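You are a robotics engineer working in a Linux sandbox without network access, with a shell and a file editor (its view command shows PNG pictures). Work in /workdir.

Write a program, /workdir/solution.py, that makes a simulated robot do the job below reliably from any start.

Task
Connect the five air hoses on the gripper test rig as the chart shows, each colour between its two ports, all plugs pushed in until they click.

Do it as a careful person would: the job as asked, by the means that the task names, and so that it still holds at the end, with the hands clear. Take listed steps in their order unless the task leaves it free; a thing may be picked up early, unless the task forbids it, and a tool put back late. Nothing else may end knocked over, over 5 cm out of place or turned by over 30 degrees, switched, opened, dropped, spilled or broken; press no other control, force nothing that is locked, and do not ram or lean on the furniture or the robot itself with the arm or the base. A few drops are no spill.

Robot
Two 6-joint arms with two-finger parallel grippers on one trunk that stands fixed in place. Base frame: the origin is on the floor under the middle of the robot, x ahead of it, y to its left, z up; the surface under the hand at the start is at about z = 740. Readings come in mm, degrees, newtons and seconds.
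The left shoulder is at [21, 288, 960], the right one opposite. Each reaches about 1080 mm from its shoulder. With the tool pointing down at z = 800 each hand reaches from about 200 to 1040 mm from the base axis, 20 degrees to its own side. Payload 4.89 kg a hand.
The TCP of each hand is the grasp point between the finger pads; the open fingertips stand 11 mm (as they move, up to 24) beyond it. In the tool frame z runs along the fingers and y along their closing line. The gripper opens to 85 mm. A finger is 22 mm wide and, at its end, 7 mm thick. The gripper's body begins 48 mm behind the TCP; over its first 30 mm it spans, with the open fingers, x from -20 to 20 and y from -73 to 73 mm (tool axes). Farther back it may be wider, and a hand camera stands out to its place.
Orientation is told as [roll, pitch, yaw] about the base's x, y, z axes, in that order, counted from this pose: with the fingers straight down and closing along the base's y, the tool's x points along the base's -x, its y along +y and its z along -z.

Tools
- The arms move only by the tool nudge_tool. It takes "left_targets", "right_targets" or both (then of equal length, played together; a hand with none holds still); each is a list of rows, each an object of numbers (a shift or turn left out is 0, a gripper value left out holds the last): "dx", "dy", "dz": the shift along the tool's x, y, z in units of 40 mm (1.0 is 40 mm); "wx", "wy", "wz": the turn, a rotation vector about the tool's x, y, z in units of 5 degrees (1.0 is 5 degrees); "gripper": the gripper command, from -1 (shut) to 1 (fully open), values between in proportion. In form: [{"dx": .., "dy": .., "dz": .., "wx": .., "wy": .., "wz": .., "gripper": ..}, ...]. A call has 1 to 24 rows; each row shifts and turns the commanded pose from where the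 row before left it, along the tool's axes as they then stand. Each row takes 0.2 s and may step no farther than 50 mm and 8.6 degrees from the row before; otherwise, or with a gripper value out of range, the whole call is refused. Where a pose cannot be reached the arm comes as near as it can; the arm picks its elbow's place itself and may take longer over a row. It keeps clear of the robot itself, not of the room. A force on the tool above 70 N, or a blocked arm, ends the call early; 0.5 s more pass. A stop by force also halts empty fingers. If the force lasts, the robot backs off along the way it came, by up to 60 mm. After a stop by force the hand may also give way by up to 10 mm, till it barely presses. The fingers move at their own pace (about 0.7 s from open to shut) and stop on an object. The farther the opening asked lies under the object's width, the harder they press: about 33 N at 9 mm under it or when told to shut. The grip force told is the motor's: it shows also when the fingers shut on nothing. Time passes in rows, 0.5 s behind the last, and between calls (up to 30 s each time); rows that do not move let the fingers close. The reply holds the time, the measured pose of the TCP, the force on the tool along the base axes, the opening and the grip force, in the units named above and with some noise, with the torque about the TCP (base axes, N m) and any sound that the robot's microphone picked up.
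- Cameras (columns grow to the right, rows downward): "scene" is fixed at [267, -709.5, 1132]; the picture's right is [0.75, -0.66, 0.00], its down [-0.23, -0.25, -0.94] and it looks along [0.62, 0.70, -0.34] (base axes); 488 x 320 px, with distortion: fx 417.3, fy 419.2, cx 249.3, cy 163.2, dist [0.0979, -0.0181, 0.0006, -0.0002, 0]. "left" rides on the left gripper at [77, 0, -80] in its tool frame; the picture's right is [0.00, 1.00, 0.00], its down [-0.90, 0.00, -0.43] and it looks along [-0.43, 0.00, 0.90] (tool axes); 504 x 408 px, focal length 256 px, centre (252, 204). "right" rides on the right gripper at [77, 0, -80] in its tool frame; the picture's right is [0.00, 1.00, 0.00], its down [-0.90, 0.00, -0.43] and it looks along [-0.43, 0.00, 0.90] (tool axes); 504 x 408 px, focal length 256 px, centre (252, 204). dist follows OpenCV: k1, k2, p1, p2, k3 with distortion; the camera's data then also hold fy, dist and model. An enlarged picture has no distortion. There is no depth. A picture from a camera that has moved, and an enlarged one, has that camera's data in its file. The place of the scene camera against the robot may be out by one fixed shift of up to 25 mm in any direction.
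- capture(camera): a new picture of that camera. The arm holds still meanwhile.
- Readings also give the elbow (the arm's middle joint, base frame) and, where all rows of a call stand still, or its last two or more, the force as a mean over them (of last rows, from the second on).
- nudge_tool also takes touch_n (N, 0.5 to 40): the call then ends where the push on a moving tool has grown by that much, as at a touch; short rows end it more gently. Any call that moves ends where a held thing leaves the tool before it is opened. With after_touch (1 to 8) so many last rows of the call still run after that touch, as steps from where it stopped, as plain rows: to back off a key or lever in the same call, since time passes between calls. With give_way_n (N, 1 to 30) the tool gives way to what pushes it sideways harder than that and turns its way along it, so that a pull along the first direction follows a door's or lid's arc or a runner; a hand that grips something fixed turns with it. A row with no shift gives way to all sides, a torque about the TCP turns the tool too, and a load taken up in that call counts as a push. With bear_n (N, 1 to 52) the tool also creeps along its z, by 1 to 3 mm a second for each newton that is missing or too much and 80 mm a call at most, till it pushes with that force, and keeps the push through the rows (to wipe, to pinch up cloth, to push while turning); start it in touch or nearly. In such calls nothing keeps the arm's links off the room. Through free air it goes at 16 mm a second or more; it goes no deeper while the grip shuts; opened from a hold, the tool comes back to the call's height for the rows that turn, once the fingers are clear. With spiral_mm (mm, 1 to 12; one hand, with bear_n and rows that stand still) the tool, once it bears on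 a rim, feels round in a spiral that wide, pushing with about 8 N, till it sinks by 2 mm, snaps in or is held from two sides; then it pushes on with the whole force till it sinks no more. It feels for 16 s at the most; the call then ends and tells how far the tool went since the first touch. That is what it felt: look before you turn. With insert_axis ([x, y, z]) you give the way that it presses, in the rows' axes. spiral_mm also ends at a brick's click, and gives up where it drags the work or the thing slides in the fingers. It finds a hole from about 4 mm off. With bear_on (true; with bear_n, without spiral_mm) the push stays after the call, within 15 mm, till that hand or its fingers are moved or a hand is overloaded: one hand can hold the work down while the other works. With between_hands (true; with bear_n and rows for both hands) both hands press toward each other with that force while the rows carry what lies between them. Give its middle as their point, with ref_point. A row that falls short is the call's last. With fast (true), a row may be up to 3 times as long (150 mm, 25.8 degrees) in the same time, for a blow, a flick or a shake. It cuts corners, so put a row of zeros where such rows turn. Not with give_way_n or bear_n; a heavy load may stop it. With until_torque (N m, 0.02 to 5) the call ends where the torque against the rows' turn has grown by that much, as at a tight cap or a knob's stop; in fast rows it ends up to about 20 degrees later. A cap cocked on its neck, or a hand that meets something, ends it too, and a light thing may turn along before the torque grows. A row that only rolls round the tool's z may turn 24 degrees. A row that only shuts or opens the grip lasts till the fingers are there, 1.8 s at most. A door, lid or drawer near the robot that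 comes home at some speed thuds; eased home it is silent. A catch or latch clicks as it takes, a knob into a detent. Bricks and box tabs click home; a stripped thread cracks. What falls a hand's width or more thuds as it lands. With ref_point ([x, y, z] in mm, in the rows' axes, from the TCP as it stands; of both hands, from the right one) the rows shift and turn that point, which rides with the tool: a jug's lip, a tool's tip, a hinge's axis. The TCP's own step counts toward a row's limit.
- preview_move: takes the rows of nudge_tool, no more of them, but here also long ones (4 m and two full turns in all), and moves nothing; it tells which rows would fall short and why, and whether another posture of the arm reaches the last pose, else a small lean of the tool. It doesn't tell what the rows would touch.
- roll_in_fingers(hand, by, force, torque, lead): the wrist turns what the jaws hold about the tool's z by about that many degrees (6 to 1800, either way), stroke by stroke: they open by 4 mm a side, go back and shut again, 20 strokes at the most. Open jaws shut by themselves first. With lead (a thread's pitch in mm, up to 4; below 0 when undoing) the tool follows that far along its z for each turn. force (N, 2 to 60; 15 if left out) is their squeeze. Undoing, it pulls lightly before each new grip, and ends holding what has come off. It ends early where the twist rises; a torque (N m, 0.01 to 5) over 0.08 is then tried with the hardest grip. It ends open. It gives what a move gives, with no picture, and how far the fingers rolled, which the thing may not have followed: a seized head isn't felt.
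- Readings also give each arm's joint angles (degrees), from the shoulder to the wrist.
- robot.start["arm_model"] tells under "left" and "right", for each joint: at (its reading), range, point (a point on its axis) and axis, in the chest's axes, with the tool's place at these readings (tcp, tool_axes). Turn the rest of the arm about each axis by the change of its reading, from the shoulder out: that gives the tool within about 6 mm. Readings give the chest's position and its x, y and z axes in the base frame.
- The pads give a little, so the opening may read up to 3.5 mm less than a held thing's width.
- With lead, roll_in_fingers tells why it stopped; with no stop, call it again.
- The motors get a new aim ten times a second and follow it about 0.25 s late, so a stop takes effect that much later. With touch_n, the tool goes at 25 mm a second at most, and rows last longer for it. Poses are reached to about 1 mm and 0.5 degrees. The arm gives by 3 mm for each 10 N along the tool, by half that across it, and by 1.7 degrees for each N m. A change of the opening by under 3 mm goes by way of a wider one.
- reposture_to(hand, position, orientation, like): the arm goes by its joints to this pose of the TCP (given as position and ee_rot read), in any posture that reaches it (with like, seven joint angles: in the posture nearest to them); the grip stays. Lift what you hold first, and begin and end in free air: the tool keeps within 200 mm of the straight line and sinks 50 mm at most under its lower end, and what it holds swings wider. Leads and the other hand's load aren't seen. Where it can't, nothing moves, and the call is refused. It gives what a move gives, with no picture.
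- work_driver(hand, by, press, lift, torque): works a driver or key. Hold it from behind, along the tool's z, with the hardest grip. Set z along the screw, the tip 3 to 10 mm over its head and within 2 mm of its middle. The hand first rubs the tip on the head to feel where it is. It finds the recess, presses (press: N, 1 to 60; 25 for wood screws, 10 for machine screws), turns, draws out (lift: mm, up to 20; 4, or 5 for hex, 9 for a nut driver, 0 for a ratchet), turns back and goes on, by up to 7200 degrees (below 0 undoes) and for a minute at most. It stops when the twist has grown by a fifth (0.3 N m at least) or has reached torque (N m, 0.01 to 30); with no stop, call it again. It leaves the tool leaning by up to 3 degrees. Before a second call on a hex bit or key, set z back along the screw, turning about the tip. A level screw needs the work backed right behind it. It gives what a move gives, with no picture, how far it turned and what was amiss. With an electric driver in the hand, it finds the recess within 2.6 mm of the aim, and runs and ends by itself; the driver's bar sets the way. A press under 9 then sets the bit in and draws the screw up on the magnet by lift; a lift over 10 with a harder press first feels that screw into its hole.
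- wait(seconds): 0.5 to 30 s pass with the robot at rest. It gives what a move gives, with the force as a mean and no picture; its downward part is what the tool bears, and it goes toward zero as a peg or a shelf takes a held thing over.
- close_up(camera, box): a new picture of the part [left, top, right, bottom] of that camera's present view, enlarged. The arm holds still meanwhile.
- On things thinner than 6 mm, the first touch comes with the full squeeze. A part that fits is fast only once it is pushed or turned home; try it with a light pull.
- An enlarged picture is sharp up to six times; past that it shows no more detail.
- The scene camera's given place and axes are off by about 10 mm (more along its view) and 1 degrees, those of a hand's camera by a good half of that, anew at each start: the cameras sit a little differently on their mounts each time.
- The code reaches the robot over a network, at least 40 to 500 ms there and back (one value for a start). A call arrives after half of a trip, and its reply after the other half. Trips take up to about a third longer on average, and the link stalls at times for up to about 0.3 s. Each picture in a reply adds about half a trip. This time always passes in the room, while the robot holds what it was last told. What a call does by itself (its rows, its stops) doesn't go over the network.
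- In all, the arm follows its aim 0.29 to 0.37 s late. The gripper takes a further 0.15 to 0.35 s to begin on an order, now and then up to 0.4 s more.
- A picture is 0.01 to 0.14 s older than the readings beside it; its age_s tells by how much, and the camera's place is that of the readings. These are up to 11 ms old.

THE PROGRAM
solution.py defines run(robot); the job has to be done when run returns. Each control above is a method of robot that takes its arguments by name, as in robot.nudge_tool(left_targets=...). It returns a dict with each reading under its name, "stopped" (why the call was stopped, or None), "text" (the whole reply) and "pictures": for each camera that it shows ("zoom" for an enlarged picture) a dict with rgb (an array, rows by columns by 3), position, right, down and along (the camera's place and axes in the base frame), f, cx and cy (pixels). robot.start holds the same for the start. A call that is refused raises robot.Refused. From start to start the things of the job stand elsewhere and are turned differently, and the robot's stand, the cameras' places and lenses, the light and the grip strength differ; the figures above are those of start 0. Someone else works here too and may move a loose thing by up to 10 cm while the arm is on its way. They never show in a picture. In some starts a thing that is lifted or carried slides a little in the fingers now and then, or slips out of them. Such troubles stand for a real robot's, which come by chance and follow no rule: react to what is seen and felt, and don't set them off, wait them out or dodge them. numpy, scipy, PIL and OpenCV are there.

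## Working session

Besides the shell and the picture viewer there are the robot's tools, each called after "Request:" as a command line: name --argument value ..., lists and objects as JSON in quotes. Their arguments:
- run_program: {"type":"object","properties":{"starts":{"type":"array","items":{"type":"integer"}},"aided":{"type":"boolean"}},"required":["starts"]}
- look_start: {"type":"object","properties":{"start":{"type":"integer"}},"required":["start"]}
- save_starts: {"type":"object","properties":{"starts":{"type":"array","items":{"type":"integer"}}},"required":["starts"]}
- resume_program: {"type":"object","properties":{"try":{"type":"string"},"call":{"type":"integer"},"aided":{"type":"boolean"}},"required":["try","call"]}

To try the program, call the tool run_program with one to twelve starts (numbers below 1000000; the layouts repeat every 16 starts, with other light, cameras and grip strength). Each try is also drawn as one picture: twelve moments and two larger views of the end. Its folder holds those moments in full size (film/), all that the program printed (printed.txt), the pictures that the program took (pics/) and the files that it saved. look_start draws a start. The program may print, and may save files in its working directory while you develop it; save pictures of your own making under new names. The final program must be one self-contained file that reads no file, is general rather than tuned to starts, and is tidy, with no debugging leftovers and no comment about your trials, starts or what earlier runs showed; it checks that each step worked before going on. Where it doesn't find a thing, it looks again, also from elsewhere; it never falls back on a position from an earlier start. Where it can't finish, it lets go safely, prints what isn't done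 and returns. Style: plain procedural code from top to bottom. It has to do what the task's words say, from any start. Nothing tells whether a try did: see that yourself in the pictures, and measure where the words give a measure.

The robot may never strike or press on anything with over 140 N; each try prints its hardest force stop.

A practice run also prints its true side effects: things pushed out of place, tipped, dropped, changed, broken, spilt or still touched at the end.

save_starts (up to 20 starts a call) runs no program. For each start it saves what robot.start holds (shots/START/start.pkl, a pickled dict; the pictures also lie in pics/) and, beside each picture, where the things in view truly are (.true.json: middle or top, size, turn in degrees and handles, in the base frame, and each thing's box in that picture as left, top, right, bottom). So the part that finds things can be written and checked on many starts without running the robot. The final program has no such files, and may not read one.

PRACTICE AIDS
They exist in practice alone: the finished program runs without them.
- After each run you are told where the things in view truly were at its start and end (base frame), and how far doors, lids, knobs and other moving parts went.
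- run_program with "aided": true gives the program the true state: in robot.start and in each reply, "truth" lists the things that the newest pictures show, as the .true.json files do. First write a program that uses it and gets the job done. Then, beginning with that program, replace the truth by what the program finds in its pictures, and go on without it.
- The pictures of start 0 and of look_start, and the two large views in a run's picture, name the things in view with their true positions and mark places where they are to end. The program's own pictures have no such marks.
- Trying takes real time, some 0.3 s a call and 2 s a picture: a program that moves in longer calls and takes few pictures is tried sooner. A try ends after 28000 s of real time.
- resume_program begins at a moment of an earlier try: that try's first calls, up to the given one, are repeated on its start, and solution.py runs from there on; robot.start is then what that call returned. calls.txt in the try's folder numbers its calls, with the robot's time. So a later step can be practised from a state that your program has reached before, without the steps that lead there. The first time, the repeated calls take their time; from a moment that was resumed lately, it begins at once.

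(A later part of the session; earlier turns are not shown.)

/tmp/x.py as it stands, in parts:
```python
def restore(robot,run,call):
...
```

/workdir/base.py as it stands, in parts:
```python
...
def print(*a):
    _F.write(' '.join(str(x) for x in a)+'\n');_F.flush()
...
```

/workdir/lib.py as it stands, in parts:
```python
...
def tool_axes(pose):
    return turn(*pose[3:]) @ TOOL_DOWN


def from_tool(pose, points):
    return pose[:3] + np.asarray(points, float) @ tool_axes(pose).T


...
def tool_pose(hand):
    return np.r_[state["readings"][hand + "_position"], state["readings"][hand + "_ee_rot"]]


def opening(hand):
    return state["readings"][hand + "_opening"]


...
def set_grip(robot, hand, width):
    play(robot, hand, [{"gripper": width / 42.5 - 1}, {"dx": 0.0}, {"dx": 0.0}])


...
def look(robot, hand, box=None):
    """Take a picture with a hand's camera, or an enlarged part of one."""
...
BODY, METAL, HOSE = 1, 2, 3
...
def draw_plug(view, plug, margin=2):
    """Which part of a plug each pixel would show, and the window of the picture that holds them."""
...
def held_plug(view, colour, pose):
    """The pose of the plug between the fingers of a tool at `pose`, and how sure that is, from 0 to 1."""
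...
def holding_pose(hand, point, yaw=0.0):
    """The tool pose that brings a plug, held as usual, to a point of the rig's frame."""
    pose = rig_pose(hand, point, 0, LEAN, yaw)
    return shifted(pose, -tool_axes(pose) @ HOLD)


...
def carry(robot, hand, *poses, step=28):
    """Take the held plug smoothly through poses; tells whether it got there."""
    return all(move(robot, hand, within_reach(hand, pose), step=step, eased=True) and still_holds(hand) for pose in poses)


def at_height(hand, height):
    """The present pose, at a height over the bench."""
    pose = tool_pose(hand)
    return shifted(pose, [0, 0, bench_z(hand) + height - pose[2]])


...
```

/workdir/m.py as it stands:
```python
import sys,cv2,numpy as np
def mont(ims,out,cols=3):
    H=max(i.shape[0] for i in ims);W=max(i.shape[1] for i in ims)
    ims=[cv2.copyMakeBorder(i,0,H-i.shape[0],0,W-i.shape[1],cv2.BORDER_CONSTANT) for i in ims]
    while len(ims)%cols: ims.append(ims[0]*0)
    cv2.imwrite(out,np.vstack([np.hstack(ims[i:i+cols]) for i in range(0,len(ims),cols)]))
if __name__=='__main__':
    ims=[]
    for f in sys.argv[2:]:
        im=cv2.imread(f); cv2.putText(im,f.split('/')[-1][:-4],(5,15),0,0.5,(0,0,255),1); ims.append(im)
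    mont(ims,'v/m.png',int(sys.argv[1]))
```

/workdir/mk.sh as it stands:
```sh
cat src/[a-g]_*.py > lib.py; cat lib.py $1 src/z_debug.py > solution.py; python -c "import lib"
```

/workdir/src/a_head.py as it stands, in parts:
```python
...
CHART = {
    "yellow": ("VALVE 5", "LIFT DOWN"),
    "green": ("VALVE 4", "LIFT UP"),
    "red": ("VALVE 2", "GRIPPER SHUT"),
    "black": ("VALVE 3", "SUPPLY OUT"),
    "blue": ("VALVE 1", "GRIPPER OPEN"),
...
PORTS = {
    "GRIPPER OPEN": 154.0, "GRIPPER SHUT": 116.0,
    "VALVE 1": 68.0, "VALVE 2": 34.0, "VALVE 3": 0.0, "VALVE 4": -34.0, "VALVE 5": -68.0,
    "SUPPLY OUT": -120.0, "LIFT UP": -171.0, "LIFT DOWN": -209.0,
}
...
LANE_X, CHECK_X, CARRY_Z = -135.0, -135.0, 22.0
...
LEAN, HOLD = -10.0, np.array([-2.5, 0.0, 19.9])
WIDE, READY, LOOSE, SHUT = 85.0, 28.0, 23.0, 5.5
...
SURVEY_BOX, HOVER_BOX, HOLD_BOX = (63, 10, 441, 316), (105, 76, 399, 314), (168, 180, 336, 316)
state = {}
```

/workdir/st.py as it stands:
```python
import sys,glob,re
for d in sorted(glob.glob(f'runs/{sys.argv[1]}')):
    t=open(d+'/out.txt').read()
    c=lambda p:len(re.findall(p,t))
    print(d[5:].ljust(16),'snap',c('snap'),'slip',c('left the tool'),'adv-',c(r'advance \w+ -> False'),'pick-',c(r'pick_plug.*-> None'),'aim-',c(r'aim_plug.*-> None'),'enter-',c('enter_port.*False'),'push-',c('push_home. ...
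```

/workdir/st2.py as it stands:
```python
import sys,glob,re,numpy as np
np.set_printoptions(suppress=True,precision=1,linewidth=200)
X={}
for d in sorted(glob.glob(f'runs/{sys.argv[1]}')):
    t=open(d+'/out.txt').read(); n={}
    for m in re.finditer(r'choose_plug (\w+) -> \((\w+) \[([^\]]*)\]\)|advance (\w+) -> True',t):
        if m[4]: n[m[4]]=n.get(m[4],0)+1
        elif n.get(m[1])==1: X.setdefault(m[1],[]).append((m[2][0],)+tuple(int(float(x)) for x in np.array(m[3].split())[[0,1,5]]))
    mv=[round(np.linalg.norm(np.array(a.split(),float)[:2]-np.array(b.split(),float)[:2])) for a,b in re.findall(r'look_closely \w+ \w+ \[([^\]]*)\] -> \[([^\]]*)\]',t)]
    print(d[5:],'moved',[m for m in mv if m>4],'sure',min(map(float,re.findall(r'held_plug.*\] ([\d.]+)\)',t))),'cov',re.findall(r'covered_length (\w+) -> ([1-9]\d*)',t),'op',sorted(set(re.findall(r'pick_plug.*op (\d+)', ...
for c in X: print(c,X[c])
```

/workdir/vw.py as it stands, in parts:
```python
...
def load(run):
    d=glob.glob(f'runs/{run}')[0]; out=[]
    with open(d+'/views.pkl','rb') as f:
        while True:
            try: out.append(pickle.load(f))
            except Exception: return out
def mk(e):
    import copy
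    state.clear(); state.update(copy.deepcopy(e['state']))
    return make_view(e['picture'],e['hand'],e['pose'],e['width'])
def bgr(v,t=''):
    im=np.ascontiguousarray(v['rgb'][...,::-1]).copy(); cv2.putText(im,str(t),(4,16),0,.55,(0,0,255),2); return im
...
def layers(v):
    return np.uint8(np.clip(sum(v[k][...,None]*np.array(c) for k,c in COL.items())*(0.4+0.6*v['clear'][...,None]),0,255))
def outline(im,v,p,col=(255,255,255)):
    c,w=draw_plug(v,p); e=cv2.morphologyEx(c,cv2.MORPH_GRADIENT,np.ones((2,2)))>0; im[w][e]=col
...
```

View /workdir/v/m.png

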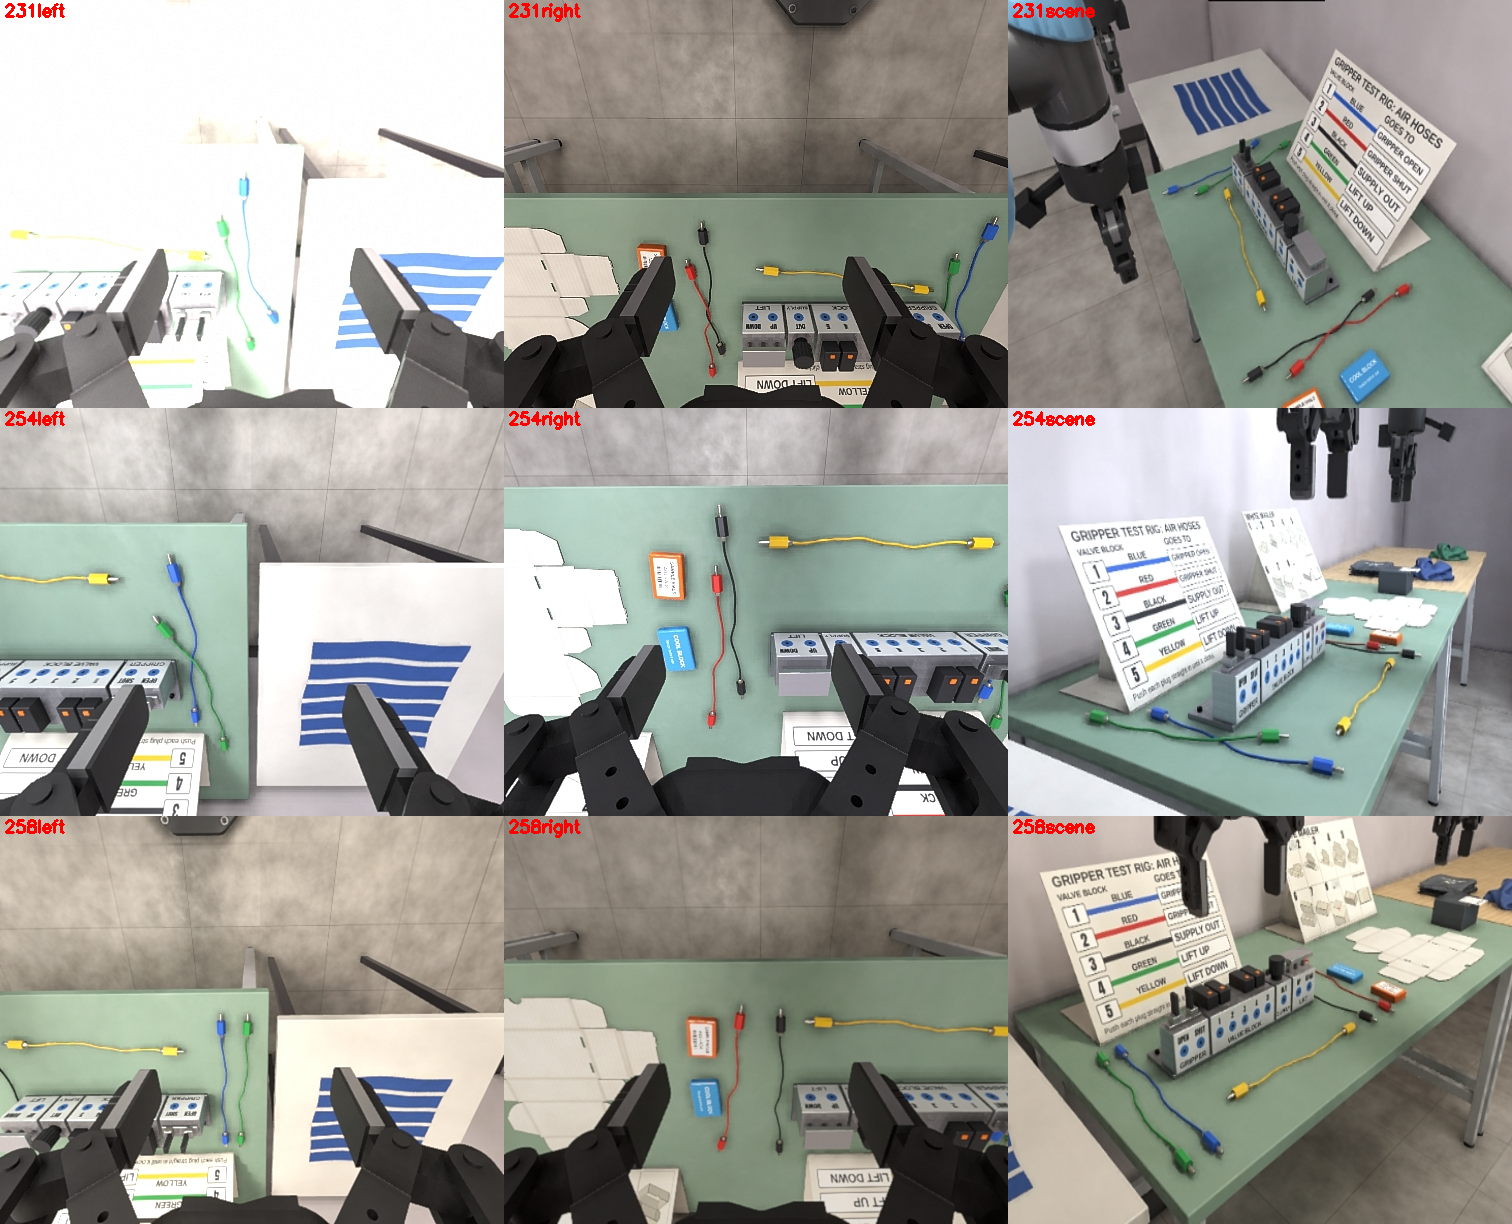

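Request:
save_starts --starts '[300,301,302,303,304,305,306,307,308,309,310,311,312,313,314,315,316,317,318,319]'

```text
shots/300: start.pkl, pics/000_scene.true.json, pics/000_right.true.json, pics/000_left.true.json
shots/301: start.pkl, pics/000_scene.true.json, pics/000_right.true.json, pics/000_left.true.json
shots/302: start.pkl, pics/000_scene.true.json, pics/000_right.true.json, pics/000_left.true.json
shots/303: start.pkl, pics/000_scene.true.json, pics/000_right.true.json, pics/000_left.true.json
shots/304: start.pkl, pics/000_scene.true.json, pics/000_right.true.json, pics/000_left.true.json
shots/305: start.pkl, pics/000_scene.true.json, pics/000_right.true.json, pics/000_left.true.json
shots/306: start.pkl, pics/000_scene.true.json, pics/000_right.true.json, pics/000_left.true.json
shots/307: start.pkl, pics/000_scene.true.json, pics/000_right.true.json, pics/000_left.true.json
shots/308: start.pkl, pics/000_scene.true.json, pics/000_right.true.json, pics/000_left.true.json
shots/309: start.pkl, pics/000_scene.true.json, pics/000_right.true.json, pics/000_left.true.json
shots/310: start.pkl, pics/000_scene.true.json, pics/000_right.true.json, pics/000_left.true.json
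shots/311: start.pkl, pics/000_scene.true.json, pics/000_right.true.json, pics/000_left.true.json
shots/312: start.pkl, pics/000_scene.true.json, pics/000_right.true.json, pics/000_left.true.json
shots/313: start.pkl, pics/000_scene.true.json, pics/000_right.true.json, pics/000_left.true.json
shots/314: start.pkl, pics/000_scene.true.json, pics/000_right.true.json, pics/000_left.true.json
shots/315: start.pkl, pics/000_scene.true.json, pics/000_right.true.json, pics/000_left.true.json
shots/316: start.pkl, pics/000_scene.true.json, pics/000_right.true.json, pics/000_left.true.json
shots/317: start.pkl, pics/000_scene.true.json, pics/000_right.true.json, pics/000_left.true.json
shots/318: start.pkl, pics/000_scene.true.json, pics/000_right.true.json, pics/000_left.true.json
shots/319: start.pkl, pics/000_scene.true.json, pics/000_right.true.json, pics/000_left.true.json
```

```bash
cd /workdir && python st.py '023*' | tail -40; python st2.py '023*' | tail -30
```

```text
023_start205     snap 10 slip 0 adv- 1 pick- 0 aim- 0 enter- 0 push- 0 spiral 0 hose 0 again 0 other set() [677/328/v82] END real 1 
023_start214     snap 10 slip 0 adv- 1 pick- 0 aim- 0 enter- 0 push- 0 spiral 0 hose 0 again 0 other set() [684/337/v78] END real 1 
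023_start231     snap 0 slip 0 adv- 0 pick- 0 aim- 0 enter- 0 push- 0 spiral 0 hose 0 again 0 other set() [14/11/v5] END real 18.5 Not done: the yellow hose is not in VALVE 5.
Not done: the yellow hose is not in LIFT DOWN.
Not done: the green hose is not in VALVE 4.
Not done: the green hose is not in LIFT UP.
Not done: the red ho
023_start242     snap 10 slip 0 adv- 1 pick- 0 aim- 0 enter- 0 push- 0 spiral 0 hose 0 again 0 other set() [730/309/v78] END real 1 
023_start245     snap 10 slip 0 adv- 1 pick- 0 aim- 0 enter- 0 push- 0 spiral 1 hose 0 again 0 other {'the right tool went since the first touch: [#, -#, -#] heard: snap stopped in row # (right'} [665/335/v83] END real 1 
023_start254     snap 10 slip 0 adv- 1 pick- 0 aim- 0 enter- 0 push- 0 spiral 1 hose 0 again 0 other {'the right tool went since the first touch: [#, -#, -#] heard: snap stopped in row # (right'} [716/328/v79] END real 1 
023_start256     snap 10 slip 0 adv- 1 pick- 0 aim- 0 enter- 0 push- 0 spiral 1 hose 0 again 0 other {'the right tool went since the first touch: [#, #, -#] heard: snap stopped in row # (right '} [660/322/v78] END real 1 
023_start263     snap 10 slip 0 adv- 6 pick- 0 aim- 5 enter- 0 push- 0 spiral 1 hose 0 again 0 other {'the right tool went since the first touch: [#, -#, -#] heard: snap stopped in row # (right'} [942/425/v107] END real  
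023_start273     snap 10 slip 0 adv- 1 pick- 0 aim- 0 enter- 0 push- 0 spiral 0 hose 0 again 0 other set() [650/315/v78] END real 1 
023_start274     snap 10 slip 1 adv- 3 pick- 1 aim- 0 enter- 0 push- 0 spiral 0 hose 0 again 0 other set() [813/352/v85] END real 1 
023_start285     snap 10 slip 0 adv- 1 pick- 0 aim- 0 enter- 0 push- 0 spiral 0 hose 0 again 0 other set() [761/342/v82] END real 1 
023_start296     snap 10 slip 0 adv- 1 pick- 0 aim- 0 enter- 0 push- 0 spiral 0 hose 0 again 0 other set() [753/316/v78] END real 1 
023_start205 moved [] sure 0.47 cov [('red', '3'), ('black', '10'), ('red', '8'), ('black', '10')] op ['17']
023_start214 moved [] sure 0.49 cov [] op ['17']Traceback (most recent call last):
  File "/workdir/st2.py", line 10, in <module>
    print(d[5:],'moved',[m for m in mv if m>4],'sure',min(map(float,re.findall(r'held_plug.*\] ([\d.]+)\)',t))),'cov',re.findall(r'covered_length (\w+) -> ([1-9]\d*)',t),'op',sorted(set(re.findall(r'pick_plug.*op (\d+)',t))))
                                                      ~~~^^^^^^^^^^^^^^^^^^^^^^^^^^^^^^^^^^^^^^^^^^^^^^^^^^^^^^
ValueError: min() iterable argument is empty
```

```bash
cd /workdir && grep -E "held_plug|aim_plug|advance|choose" runs/023_start263/out.txt | cut -c1-210; echo; grep -E "pick_plug|look_clo|advance|slip|left the" runs/023_start274/out.txt | cut -c1-210 | grep -B3 -A1 -E "False|None"
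```

```text
[59/41/v14] choose_plug yellow -> (right [ -83.7 -174.6 -36.9 0. 0. -98.4])
[107/57/v17] held_plug yellow [ 696.6 -243.7 826.6 -0.3 -9.8 0. ] -> ([ 704.7 -243.4 808.9 11.2 -2.1 -0.3] 0.56)
[107/57/v17] aim_plug right yellow LIFT DOWN -> [ 799.1 -243.7 801.4 0. -10. 0.1] op 17.40
[124/65/v17] advance yellow -> True
[128/68/v19] choose_plug yellow -> (right [-142.3 22.1 -36.9 0. 0. 87.2])
[154/80/v22] held_plug yellow [ 696.5 -104.5 825.9 0. -10. 0.2] -> ([ 703.9 -103.7 806.8 0.7 -1.7 0.6] 0.54)
[154/80/v22] aim_plug right yellow VALVE 5 -> [ 799.7 -103.5 803.2 0. -10. 0.1] op 17.40
[171/88/v22] advance yellow -> True
[174/91/v24] choose_plug green -> (left [ -94.2 180.7 -36.9 0. 0. -172.3])
[234/110/v26] advance green -> False
[238/113/v28] choose_plug green -> (right [-167.1 -166.5 -36.9 0. 0. -100.7])
[267/125/v31] held_plug green [ 695. -205.3 825.7 -0.2 -9.9 0. ] -> ([ 698.9 -204.8 811.4 4.8 -31.3 -0.2] 0.42)
[267/125/v31] aim_plug right green LIFT UP -> None op 17.20
[286/130/v31] advance green -> False
[289/133/v33] choose_plug green -> (right [-160.1 -198.1 -36.9 0. 0. -86.9])
[314/144/v36] held_plug green [ 696.2 -205.1 825.7 -0.3 -10. 0.1] -> ([ 703. -204.7 811.1 2.8 -20.8 0.3] 0.40)
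[314/144/v36] aim_plug right green LIFT UP -> None op 17.50
[334/149/v36] advance green -> False
[336/152/v38] choose_plug green -> (right [-163.9 -198.4 -36.9 0. 0. -91.7])
[362/164/v41] held_plug green [ 695.2 -205.8 827. -0.1 -9.8 0.2] -> ([ 700.6 -205.3 812.2 2.6 -21. 0.2] 0.40)
[362/164/v41] aim_plug right green LIFT UP -> None op 17.70
[380/169/v41] advance green -> False
[383/172/v43] choose_plug green -> (right [-163.9 -197. -36.9 0. 0. -91. ])
[408/183/v46] held_plug green [ 696.9 -204.6 826.3 0.1 -10. -0.2] -> ([ 703.6 -203.6 811.1 0.7 -20.7 -0.1] 0.40)
[408/183/v46] aim_plug right green LIFT UP -> None op 17.80
[426/188/v46] advance green -> False
[430/191/v48] choose_plug green -> (right [-165.4 -198.5 -36.9 0. 0. -92.1])
[458/203/v51] held_plug green [ 695.4 -203.5 826.6 0.3 -10. -0.2] -> ([ 700.4 -203.2 811.9 1.2 -20.5 -0.8] 0.41)
[458/203/v51] aim_plug right green LIFT UP -> None op 17.50
[476/208/v51] advance green -> False
[480/213/v55] choose_plug blue -> (left [-172.9 219.7 -36.9 0. 0. 176.5])
[533/230/v58] held_plug blue [696.7 33.4 826.6 0.3 -9.9 0. ] -> ([706.7 33.6 808.3 8.5 -1.2 -0.2] 0.53)
[533/230/v58] aim_plug left blue VALVE 1 -> [798. 33.6 802.4 0. -10. 0.2] op 17.30
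[553/240/v58] advance blue -> True
[556/243/v60] choose_plug blue -> (left [-120.1 258. -36.9 0. 0. 58.6])
[580/254/v63] held_plug blue [697. 117.8 823.7 0.2 -10.1 0. ] -> ([703.7 118.3 805. -0.5 -0.9 0.4] 0.52)
[580/254/v63] aim_plug left blue GRIPPER OPEN -> [801. 118.9 803.1 0. -10. 0.2] op 17.80
[596/261/v63] advance blue -> True
[599/266/v67] choose_plug red -> (right [ -80.4 -331.4 -36.9 0. 0. -168.7])
[665/284/v70] held_plug red [695.8 81.8 826.9 -0.3 -10.1 0.4] -> ([702.9 82.4 808.2 0.8 0.4 0.7] 0.56)
[665/284/v70] aim_plug right red GRIPPER SHUT -> [799.8 80.7 803.9 0. -10. 0.1] op 17.50
[684/292/v70] advance red -> True
[687/295/v72] choose_plug red -> (right [-128.2 -85.3 -36.9 0. 0. -64.6])
[711/307/v75] held_plug red [698.3 -0.7 825.6 0.2 -10.3 0.2] -> ([706.4 -0.2 807.7 7.3 -2.5 -0.1] 0.56)
[711/307/v75] aim_plug right red VALVE 2 -> [799. -0.7 801.8 0. -10. 0.1] op 17.10
[728/314/v75] advance red -> True
[731/317/v77] choose_plug black -> (right [-176.1 -302.8 -36.9 0. 0. 133.8])
[783/334/v80] held_plug black [695.3 -35. 826.2 0. -10. -0.1] -> ([702.3 -34.5 806.9 -2.2 -1.8 0.1] 0.52)
[783/334/v80] aim_plug right black VALVE 3 -> [800. -35.1 803.4 0. -10. 0.1] op 17.50
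[803/343/v80] advance black -> True
[806/346/v82] choose_plug black -> (right [-117.4 -242.8 -36.9 0. 0. -82.2])
[832/359/v85] held_plug black [ 695.9 -154.8 825.2 0. -9.9 0.1] -> ([ 704.7 -154. 807.5 27.6 4.3 0. ] 0.49)
[832/359/v85] aim_plug right black SUPPLY OUT -> [ 797. -155.2 801.9 0. -14.2 0.1] op 15.30
[852/368/v85] advance black -> True
[855/371/v87] choose_plug green -> (right [-140.8 -193.8 -36.9 0. 0. -46.7])
[878/383/v90] held_plug green [ 697.1 -206.5 826.2 -0.1 -10.1 0.3] -> ([ 706.8 -206. 807.6 -2.5 -2.4 -0.4] 0.53)
[878/383/v90] aim_plug right green LIFT UP -> [ 797.5 -205.6 802.4 0. -10. 0.1] op 17.50
[893/390/v90] advance green -> True
[896/393/v92] choose_plug green -> (right [-202.4 49. -36.9 0. 0. 125.8])
[922/404/v95] held_plug green [695.9 -68.2 827.8 0.2 -10.1 -0.1] -> ([700.1 -67.5 809.6 1.5 -0. 0.8] 0.51)
[922/404/v95] aim_plug right green VALVE 4 -> [802.9 -69.6 803.2 0. -10. 0.1] op 17.90
[939/412/v95] advance green -> True

[129/68/v21] look_closely right yellow [683.8 -68.9 747.3 0. 0. 88.5] -> [684.8 -69.1 747.3 0. 0. 89.2] op 60.40
[138/73/v21] pick_plug right yellow [-153.7 16.8 -36.9 0. 0. 88.7] -> ([-152.8 16.6 -36.9 0. 0. 89.4] 0) op 17.90
[167/87/v22] advance yellow -> True
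[182/93/v25] look_closely left green [976.9 163.3 747.3 0. 0. -6.6] -> None op 60.50
[182/93/v25] pick_plug left green [140.4 249. -36.9 0. 0. -6.6] -> None op 60.50
[188/95/v25] advance green -> False
[206/103/v29] look_closely left green [672.2 184.9 747.3 0. 0. 174.1] -> [ 672.9 186.6 747.3 0. 0. -184.6] op 60.50
[216/107/v29] pick_plug left green [-164.3 270.6 -36.9 0. 0. 174.1] -> ([-163.5 272.3 -36.9 0. 0. 175.4] 0) op 17.40
[216/108/v29] ! (heard: thud stopped in row 8 (left hand): the held thing left the tool; the commanded pose is now the measured one) [676.8 187. 869.1] [ 0. -9.9 -175.1]
[229/111/v29] advance green -> False
[248/119/v33] look_closely left green [654.3 181. 747.3 0. 0. 178.4] -> [ 655.4 182.3 747.3 0. 0. -181.9] op 60.20
[259/125/v33] pick_plug left green [-182.1 266.6 -36.9 0. 0. 178.4] -> ([-181.1 268. -36.9 0. 0. 178.1] 0) op 17.60
[300/136/v33] advance green -> False
[317/144/v37] look_closely right green [ 673.9 -246.9 747.3 0. 0. -96. ] -> [ 672.3 -246.8 747.3 0. 0. 263.8] op 60.10
```

```bash
cd /workdir && cat t6.py; python vw.py 023_start263 31 31L 36 36L 90 90L; cp v/m.png v/m1.png; python t6.py '023_start263:31' '023_start263:36' '023_start263:41'
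```

```text
from vw import *
import time
def scene(r,i,n=2):
    L=load(r); V=[mk(L[i+k]) for k in range(n)]; state['views']=V; return V
def draw(V,t=''):
    ims=[bgr(v,t) for v in V]
    for c in CHART:
        P=free_plugs(c); S=[np.array([-14,PORTS[p],0,0,0,0.]) for p in CHART[c] if p in state['seated']]
        E=S+sorted(P,key=lambda p:p[0])
        if not E: continue
        path=trace_hose(V,c,E[0])
        for v,im in zip(V,ims):
            for p in P: outline(im,v,rig_pose(v['hand'],p[:3],*p[3:]))
            for q in project(v,from_rig(v['hand'],path)): cv2.circle(im,tuple(np.int32(np.round(q))),1,COL[c] if c!='blue' else (255,255,0),-1)
    return ims
if __name__=='__main__':
  ims=[]
  for a in sys.argv[1:]:
    r,i=a.split(':'); t=time.time(); ims+=draw(scene(r,int(i)),a)[::-1]; print(time.time()-t)
  mont([i[40:] for i in ims],'v/m.png',4)
2.931816339492798
2.752377986907959
3.2057433128356934
```

View /workdir/v/m1.png

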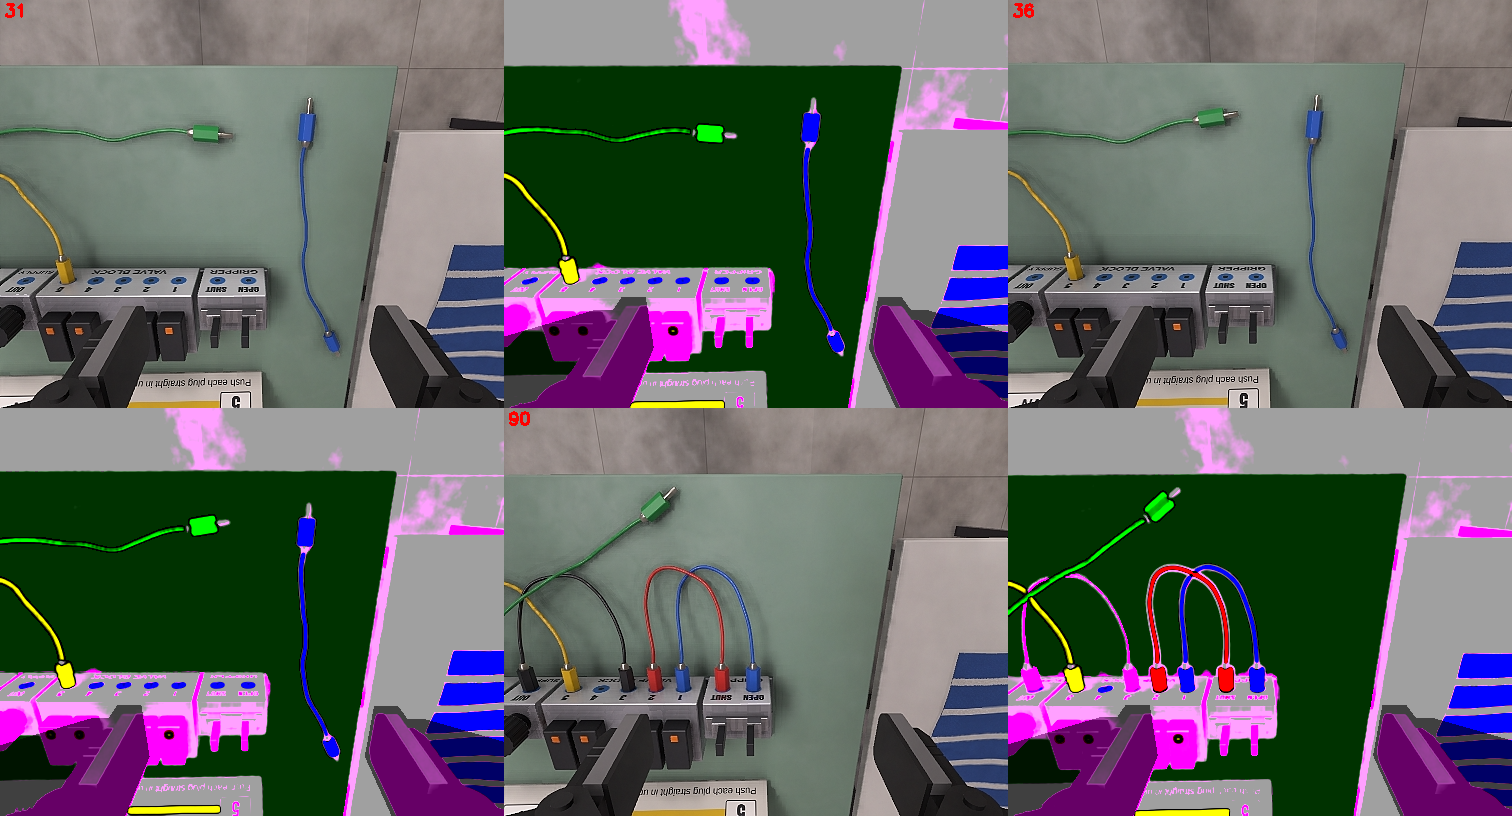

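```bash
cd /workdir && cat > t11.py <<'E'
from vw import *
ims=[]
for a in sys.argv[1:]:
    r,i=a.split(':'); e=load(r)[int(i)]; v=mk(e)
    usual=np.r_[from_tool(e['pose'],HOLD),0,0,e['pose'][5]]
    c,w=draw_plug(v,usual); col=max(CHART,key=lambda k:v[k][w][c==BODY].mean())
    p,s=held_plug(v,col,e['pose']); print(a,col,p-usual,s)
    im=bgr(v,a); im2=im.copy(); outline(im2,v,p); ims+=[im,im2,layers(v)]
mont(ims,'v/m.png',3)
E
python t11.py 023_start263:30 023_start263:35 023_start263:89
```

```text
023_start263:30 green [ -1.9   0.6   4.9   4.8 -31.3  -0.2] 0.4243684411048889
023_start263:35 green [  0.8   0.5   4.5   2.8 -20.8   0.2] 0.39802372455596924
023_start263:89 green [ 3.8  0.5  0.5 -2.5 -2.4 -0.7] 0.5339828729629517
```

View /workdir/v/m.png

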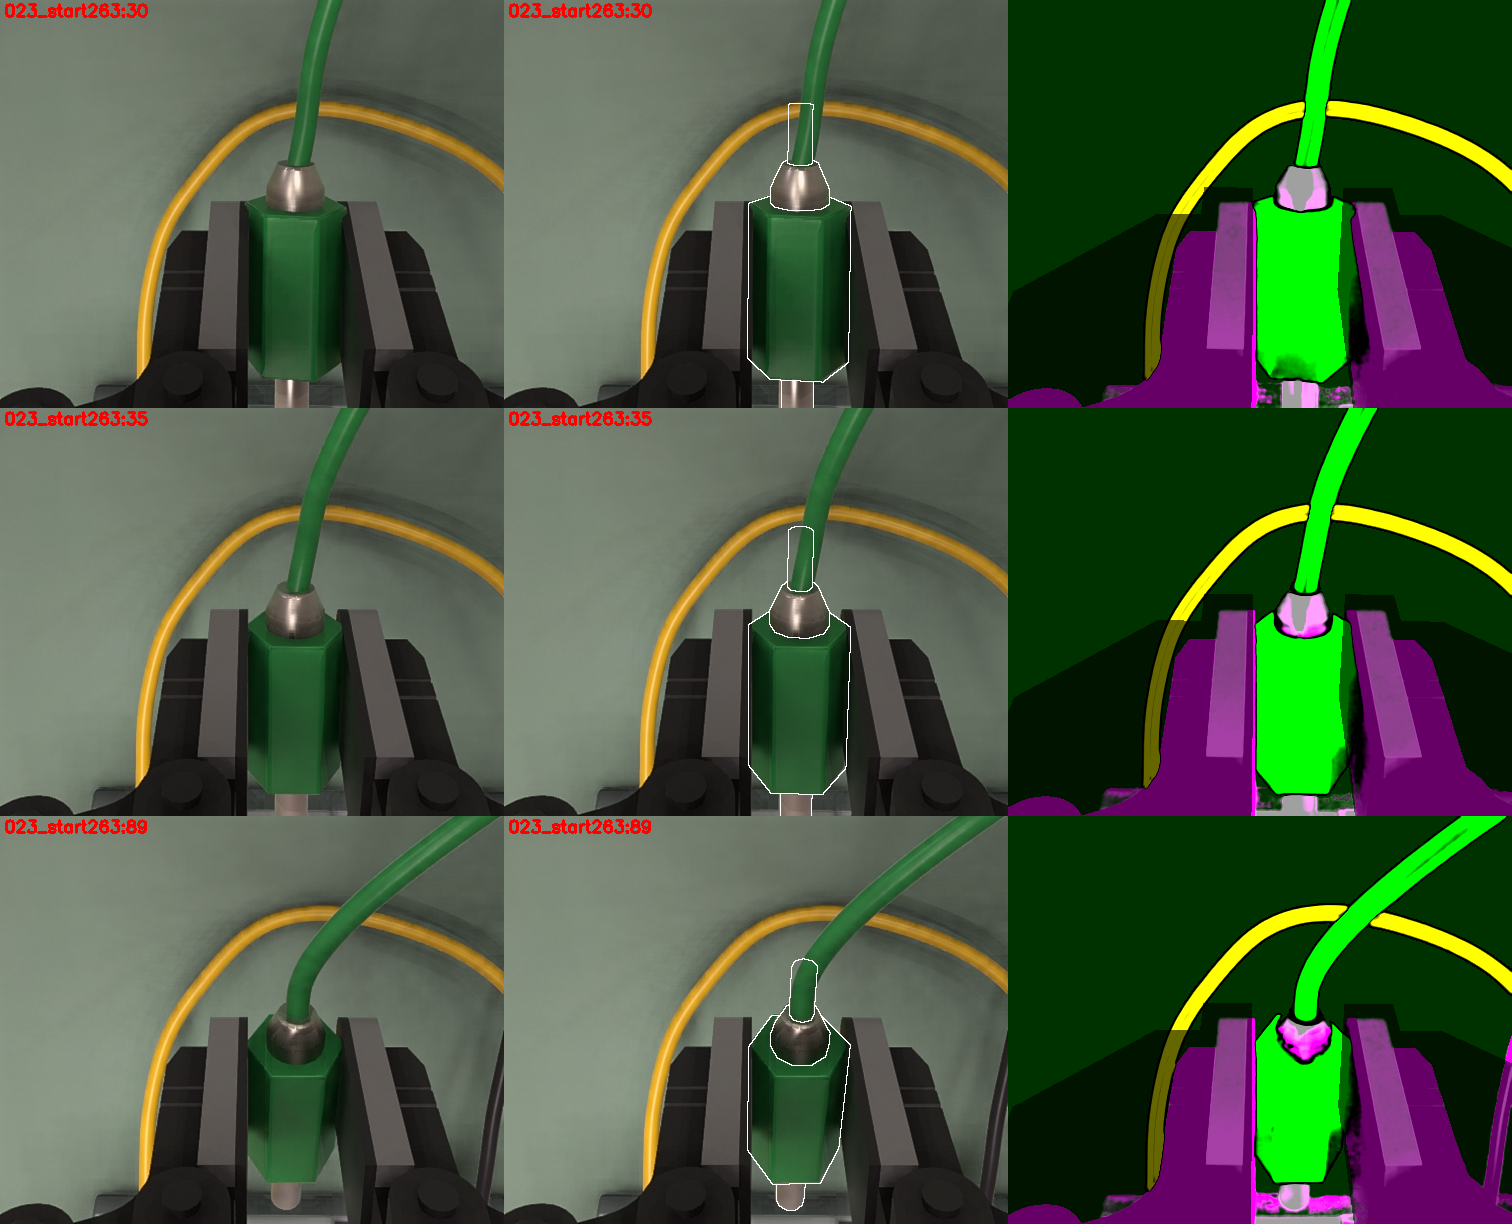

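```bash
cd /workdir && awk -F'[][/]' '$2>=238 && $2<=380' runs/023_start263/out.txt | cut -c1-200; grep -h look_closely runs/0[12]*/out.txt | python -c "
import sys,re
n=0
for l in sys.stdin:
    m=re.findall(r'\[([^\]]*)\]',l)
    if len(m)<3: continue
    n+=1
    a=list(map(float,m[2].split()))
    if len(a)==6 and a[4]!=0: print(l.strip()[:150])
print(n)" | tail -50
```

```text
[238/113/v28] covered_length green -> 0
[238/113/v28] choose_plug green -> (right [-167.1 -166.5 -36.9 0. 0. -100.7])
[252/118/v30] look_closely right green [ 670.1 -201.1 748.1 0. 0. -100.6] -> [ 669.1 -203.9 748.1 0. 0. 258.9] op 60.40
[256/121/v30] . {'touch_n': 6} [-166.4 -163.7 -20. ] [-0.7 0.1 0.9] 
[260/122/v30] pick_plug right green [-167.1 -166.5 -36.9 0. 0. -100.7] -> ([-168. -169.3 -36.9 0. 0. -101.2] 0) op 17.20
[267/125/v31] held_plug green [ 695. -205.3 825.7 -0.2 -9.9 0. ] -> ([ 698.9 -204.8 811.4 4.8 -31.3 -0.2] 0.42)
[267/125/v31] aim_plug right green LIFT UP -> None op 17.20
[274/127/v31] . {'touch_n': 5} [-162.9 -194.6 -16.9] [-0.6 -0.8 1.2] stop
[278/127/v31] put_down right green [-135. 100. 0.] -1.00 310 0 -> None op 17.20
[286/130/v31] advance green -> False
[289/133/v33] covered_length green -> 0
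[289/133/v33] choose_plug green -> (right [-160.1 -198.1 -36.9 0. 0. -86.9])
[300/138/v35] look_closely right green [ 677.1 -232.7 748.1 0. 0. -86.9] -> [ 676.3 -234. 748.1 0. 0. 272.5] op 60.20
[303/140/v35] . {'touch_n': 6} [-160.5 -193.6 -19.7] [-0.2 1.2 0.8] 
[308/141/v35] pick_plug right green [-160.1 -198.1 -36.9 0. 0. -86.9] -> ([-161. -199.4 -36.9 0. 0. -87.6] 0) op 17.70
[314/144/v36] held_plug green [ 696.2 -205.1 825.7 -0.3 -10. 0.1] -> ([ 703. -204.7 811.1 2.8 -20.8 0.3] 0.40)
[314/144/v36] aim_plug right green LIFT UP -> None op 17.50
[321/146/v36] . {'touch_n': 5} [-164.7 -194.1 -19.3] [ 0.6 -0.5 0. ] stop
[325/146/v36] put_down right green [-135. 100. 0.] -1.00 310 0 -> None op 17.60
[334/149/v36] advance green -> False
[336/152/v38] covered_length green -> 0
[336/152/v38] choose_plug green -> (right [-163.9 -198.4 -36.9 0. 0. -91.7])
[348/157/v40] look_closely right green [ 673.3 -233. 748.1 0. 0. -91.6] -> [ 672.5 -234.7 748.1 0. 0. 266.2] op 60.30
[352/160/v40] . {'touch_n': 6} [-164.4 -195.6 -19.1] [-0.1 -0.9 0.1] 
[356/161/v40] pick_plug right green [-163.9 -198.4 -36.9 0. 0. -91.7] -> ([-164.7 -200.1 -36.9 0. 0. -93.9] 0) op 17.70
[362/164/v41] held_plug green [ 695.2 -205.8 827. -0.1 -9.8 0.2] -> ([ 700.6 -205.3 812.2 2.6 -21. 0.2] 0.40)
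[362/164/v41] aim_plug right green LIFT UP -> None op 17.70
[369/166/v41] . {'touch_n': 5} [-164.4 -194. -19. ] [0. 0.2 0. ] 
[372/166/v41] put_down right green [-135. 100. 0.] -1.00 310 0 -> None op 17.70
[380/169/v41] advance green -> False
512
```

```bash
cd /workdir && cat > st3.py <<'E'
import glob,re,sys
n=0
for d in sorted(glob.glob('runs/'+sys.argv[1])):
    try: L=open(d+'/out.txt').read().split('\n')
    except: continue
    pk=None
    for l in L:
        if 'pick_plug' in l: pk=l; hung=False
        if 'hang_and_lay' in l: hung=True
        if 'held_plug' in l and pk:
            m=re.findall(r'\[([^\]]*)\]',l); a=list(map(float,m[2].split())); n+=1
            if abs(a[4])>6: print(d[5:],l.split()[0],l.split()[2],'hung' if hung else 'direct','roll',a[3],'pitch',a[4],pk.split('->')[1], pk.split()[2])
print(n)
E
python st3.py '0[12]*'; python vw.py 023_start263 32 33 34 27 28 29
```

```text
011_start10 [96/57/v17] yellow hung roll 0.2 pitch -6.4  0 op 17.70 right
012_start10 [100/56/v17] yellow hung roll -0.6 pitch -7.6  0 op 17.50 right
012_start10 [962/405/v87] blue hung roll -0.3 pitch -6.6  0 op 17.70 left
012_start13 [377/172/v40] green direct roll -7.0 pitch -10.8  0 op 17.60 right
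012_start13 [784/351/v78] black direct roll 0.7 pitch -12.8  0 op 17.70 right
012_start5 [586/300/v66] green hung roll -1.1 pitch 6.2  0 op 17.60 right
015_start10 [107/57/v17] yellow hung roll -0.3 pitch -6.8  ([ -62.7 -196.7 -36.9 0. 0. -96.6] 0) op 17.20 right
015_start10 [645/275/v61] blue hung roll -2.0 pitch -7.7  ([ -91.7 192.2 -36.9 0. 0. -179.3] 0) op 17.60 left
015_start13 [399/174/v43] blue hung roll -4.4 pitch -6.5  ([ -52.7 182.4 -36.9 0. 0. -163.3] 15) op 17.70 left
015_start4 [584/236/v51] black hung roll 76.5 pitch -16.0  ([-179.5 -235.2 -36.9 0. 0. 173.6] 0) op 17.40 right
017_start100 [727/310/v64] black direct roll -0.8 pitch -8.2  ([-142.6 28.3 -36.9 0. 0. 63.2] 0) op 17.30 right
017_start101 [791/375/v85] green direct roll -0.2 pitch 6.2  ([-167.8 -92.3 -36.9 0. 0. -95.6] 0) op 17.90 right
017_start106 [833/372/v78] blue hung roll 0.0 pitch -6.8  ([ -91.1 192.2 -36.9 0. 0. -178.1] 0) op 17.70 left
017_start108 [488/231/v54] red direct roll -2.0 pitch 7.0  ([-129.6 147.5 -36.9 0. 0. 59. ] 0) op 17.60 left
017_start109 [321/159/v39] green direct roll -1.8 pitch 7.0  ([-167.2 -163.4 -36.9 0. 0. -95.6] 0) op 17.50 right
017_start109 [653/310/v72] red hung roll 0.4 pitch 11.3  ([-105.1 -125.2 -36.9 0. 0. -14.7] 0) op 17.80 right
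023_start263 [267/125/v31] green direct roll 4.8 pitch -31.3  ([-168. -169.3 -36.9 0. 0. -101.2] 0) op 17.20 right
023_start263 [314/144/v36] green direct roll 2.8 pitch -20.8  ([-161. -199.4 -36.9 0. 0. -87.6] 0) op 17.70 right
023_start263 [362/164/v41] green direct roll 2.6 pitch -21.0  ([-164.7 -200.1 -36.9 0. 0. -93.9] 0) op 17.70 right
023_start263 [408/183/v46] green direct roll 0.7 pitch -20.7  ([-164.4 -199.2 -36.9 0. 0. -93.2] 0) op 17.80 right
023_start263 [458/203/v51] green direct roll 1.2 pitch -20.5  ([-166.6 -200.9 -36.9 0. 0. -93.8] 0) op 17.50 right
023_start273 [478/222/v51] black hung roll -15.7 pitch -7.0  ([-154.2 -261.3 -36.9 0. 0. -177.6] 0) op 17.50 right
424
```

View /workdir/v/m.png

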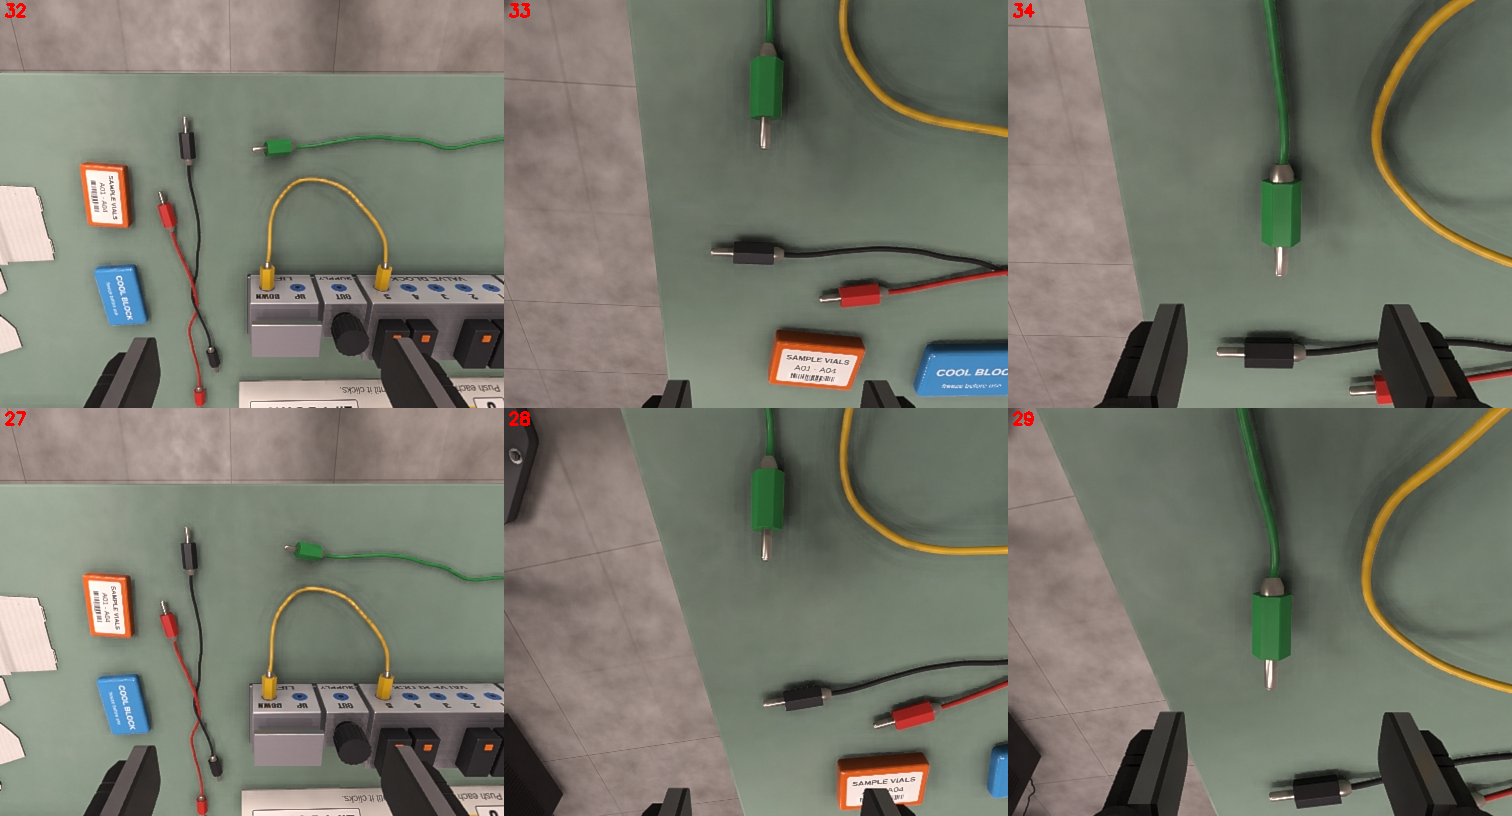

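```bash
cd /workdir && cat src/x_res.py src/x_f.py ed.py; sed -n 136,146p runs/023_start263/calls.txt | cut -c1-200; ls runs/023_start263
```

```text
def restore(robot,run,call):
    import pickle,glob
    begin(robot); st=None
    with open(glob.glob(f'/workdir/runs/{run}')[0]+'/views.pkl','rb') as f:
        while True:
            try: e=pickle.load(f)
            except Exception: break
            if e['call']<=call: st=e['state']
    state.update(st)
def tr(robot,c,hand,tag=''):
    r=robot.capture(camera='scene')
    log(tag,to_rig(hand,tool_pose(hand)[:3]),tool_pose(hand)[3:],[(to_rig(hand,t['centre']),t['tilt']) for t in r['truth'] if c in t['name'] and 'plug' in t['name'] and np.linalg.norm(t['centre']-tool_pose(hand)[:3])>40])

def run(robot):
    restore(robot,'012_start10',445); state['repushed']=[]
    connect_hoses(robot)
import re
def sub(f,a,b):
    f='src/'+f+'.py'
    t=open(f).read(); assert t.count(a)==1,(f,a,t.count(a)); open(f,'w').write(t.replace(a,b))
def subfn(f,name,new):
    f='src/'+f+'.py'
    t=open(f).read(); m=re.search(r'^def '+name+r'\(.*?(?=^def |^# ---|\Z)',t,re.S|re.M); assert m,name
    open(f,'w').write(t[:m.start()]+(new.strip('\n')+'\n\n\n' if new else '')+t[m.end():])
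136 298.9 s close_up
137 300.5 s nudge_tool
138 300.8 s close_up
139 302.8 s nudge_tool
140 305.4 s nudge_tool
141 307.5 s nudge_tool
142 309.7 s nudge_tool
143 314.0 s nudge_tool
144 314.2 s close_up
145 321.1 s nudge_tool
146 325.4 s nudge_tool
calls.txt
film
film.png
out.txt
pics
printed.txt
solution.py
views.pkl
```

```bash
cd /workdir && cat > src/x_f.py <<'E'

def run(robot):
    restore(robot,'023_start263',141); h='right'; state['held_width']=opening(h)
    def see(t):
        p=tool_pose(h); q,s=held_plug(look(robot,h,HOLD_BOX),'green',p); print(t,'pitch',round(q[4],1),'roll',round(q[3]),(q[:3]-p[:3])@tool_axes(p),round(s,2),opening(h),state['readings']['right_finger_force'])
    see('gripped')
    for z in (45,70,100):
        carry(robot,h,at_height(h,z)); see(f'lift {z}')
    carry(robot,h,holding_pose(h,[CHECK_X,PORTS['LIFT UP'],CARRY_Z])); see('check')
E
cat src/x_res.py src/x_f.py > /tmp/x.py; sh mk.sh /tmp/x.py
```

```text
(no output)
```

Request:
resume_program --try "023_start263" --call 141

```text
start 263: the program ran to its end; ended at 325 s after 9 calls; force stops 0; side effects: green hose a is still touched; picture: runs/025_start263/film.png
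truly, at the start (base frame, mm): blue air hose middle [817.0, 197.0, 743.0]; blue hose plug middle [660.0, 185.0, 748.0], turned 106.0 degrees; blue hose plug middle [966.0, 244.0, 748.0], turned 157.0 degrees; red air hose middle [908.0, -349.0, 744.0]; red hose plug middle [752.0, -368.0, 748.0], turned 11.0 degrees; red hose plug middle [1066.0, -346.0, 748.0], turned 98.0 degrees; black air hose middle [828.0, -334.0, 744.0]; black hose plug middle [670.0, -336.0, 748.0], turned 75.0 degrees; black hose plug middle [985.0, -320.0, 748.0], turned 10.0 degrees; green air hose middle [895.0, 169.0, 743.0]; green hose plug middle [738.0, 145.0, 748.0], turned 146.0 degrees; green hose plug middle [1051.0, 194.0, 748.0], turned 130.0 degrees; yellow air hose middle [777.0, -58.0, 743.0]; yellow hose plug middle [801.0, 99.0, 748.0], turned 5.0 degrees; yellow hose plug middle [753.0, -215.0, 748.0], turned 32.0 degrees; vial case middle [732.0, -435.0, 749.0], turned -4.0 degrees
truly, at the end (base frame, mm): blue air hose middle [816.0, 198.0, 743.0]; blue hose plug middle [659.0, 185.0, 748.0], turned 101.0 degrees; blue hose plug middle [966.0, 244.0, 748.0], turned 135.0 degrees; red air hose middle [908.0, -349.0, 744.0]; red hose plug middle [752.0, -368.0, 748.0], turned 11.0 degrees; red hose plug middle [1066.0, -346.0, 748.0], turned 98.0 degrees; black air hose middle [828.0, -334.0, 744.0]; black hose plug middle [670.0, -336.0, 748.0], turned 75.0 degrees; black hose plug middle [985.0, -320.0, 748.0], turned 10.0 degrees; green air hose middle [634.0, -111.0, 771.0]; green hose plug middle [707.0, -205.0, 815.0], turned 2.0 degrees; green hose plug middle [657.0, 35.0, 748.0], turned 141.0 degrees; yellow air hose middle [749.0, -180.0, 766.0]; yellow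 hose plug middle [827.0, -103.0, 785.0], turned -90.0 degrees; yellow hose plug middle [827.0, -244.0, 785.0], turned -94.0 degrees; vial case middle [732.0, -435.0, 749.0], turned -4.0 degrees
truly, parts that move: white mailer left front ear turns from 90 (shut) to 0 (open) degrees: -0 at the start, -0 to -0 on the way, -0 at the end
gripped pitch -19.0 roll 0 [-2.4 -0.4 14.9] 0.45 18.0 40.1
lift 45 pitch -19.0 roll 1 [-3.3  0.2 15.6] 0.42 18.0 39.9
lift 70 pitch -19.0 roll 0 [-2.9 -0.1 15.2] 0.47 18.0 40.4
lift 100 pitch -19.0 roll 2 [-3.3  0.1 15.6] 0.47 18.0 39.9
check pitch -20.5 roll 0 [-4.1  0.5 15.9] 0.4 18.0 40.1
```

```bash
cd /workdir && cat > src/x_f.py <<'E'

def run(robot):
    restore(robot,'023_start263',140); h='right'; state['held_width']=opening(h)
    def see(t):
        p=tool_pose(h); q,s=held_plug(look(robot,h,HOLD_BOX),'green',p); print(t,'pitch',round(q[4],1),'roll',round(q[3]),(q[:3]-p[:3])@tool_axes(p),round(s,2),opening(h),state['readings']['right_finger_force'],p)
    see('open')
    for w in (22,18,14,SHUT):
        set_grip(robot,h,w); see(f'w {w}')
E
cat src/x_res.py src/x_f.py > /tmp/x.py; sh mk.sh /tmp/x.py
```

```text
(no output)
```

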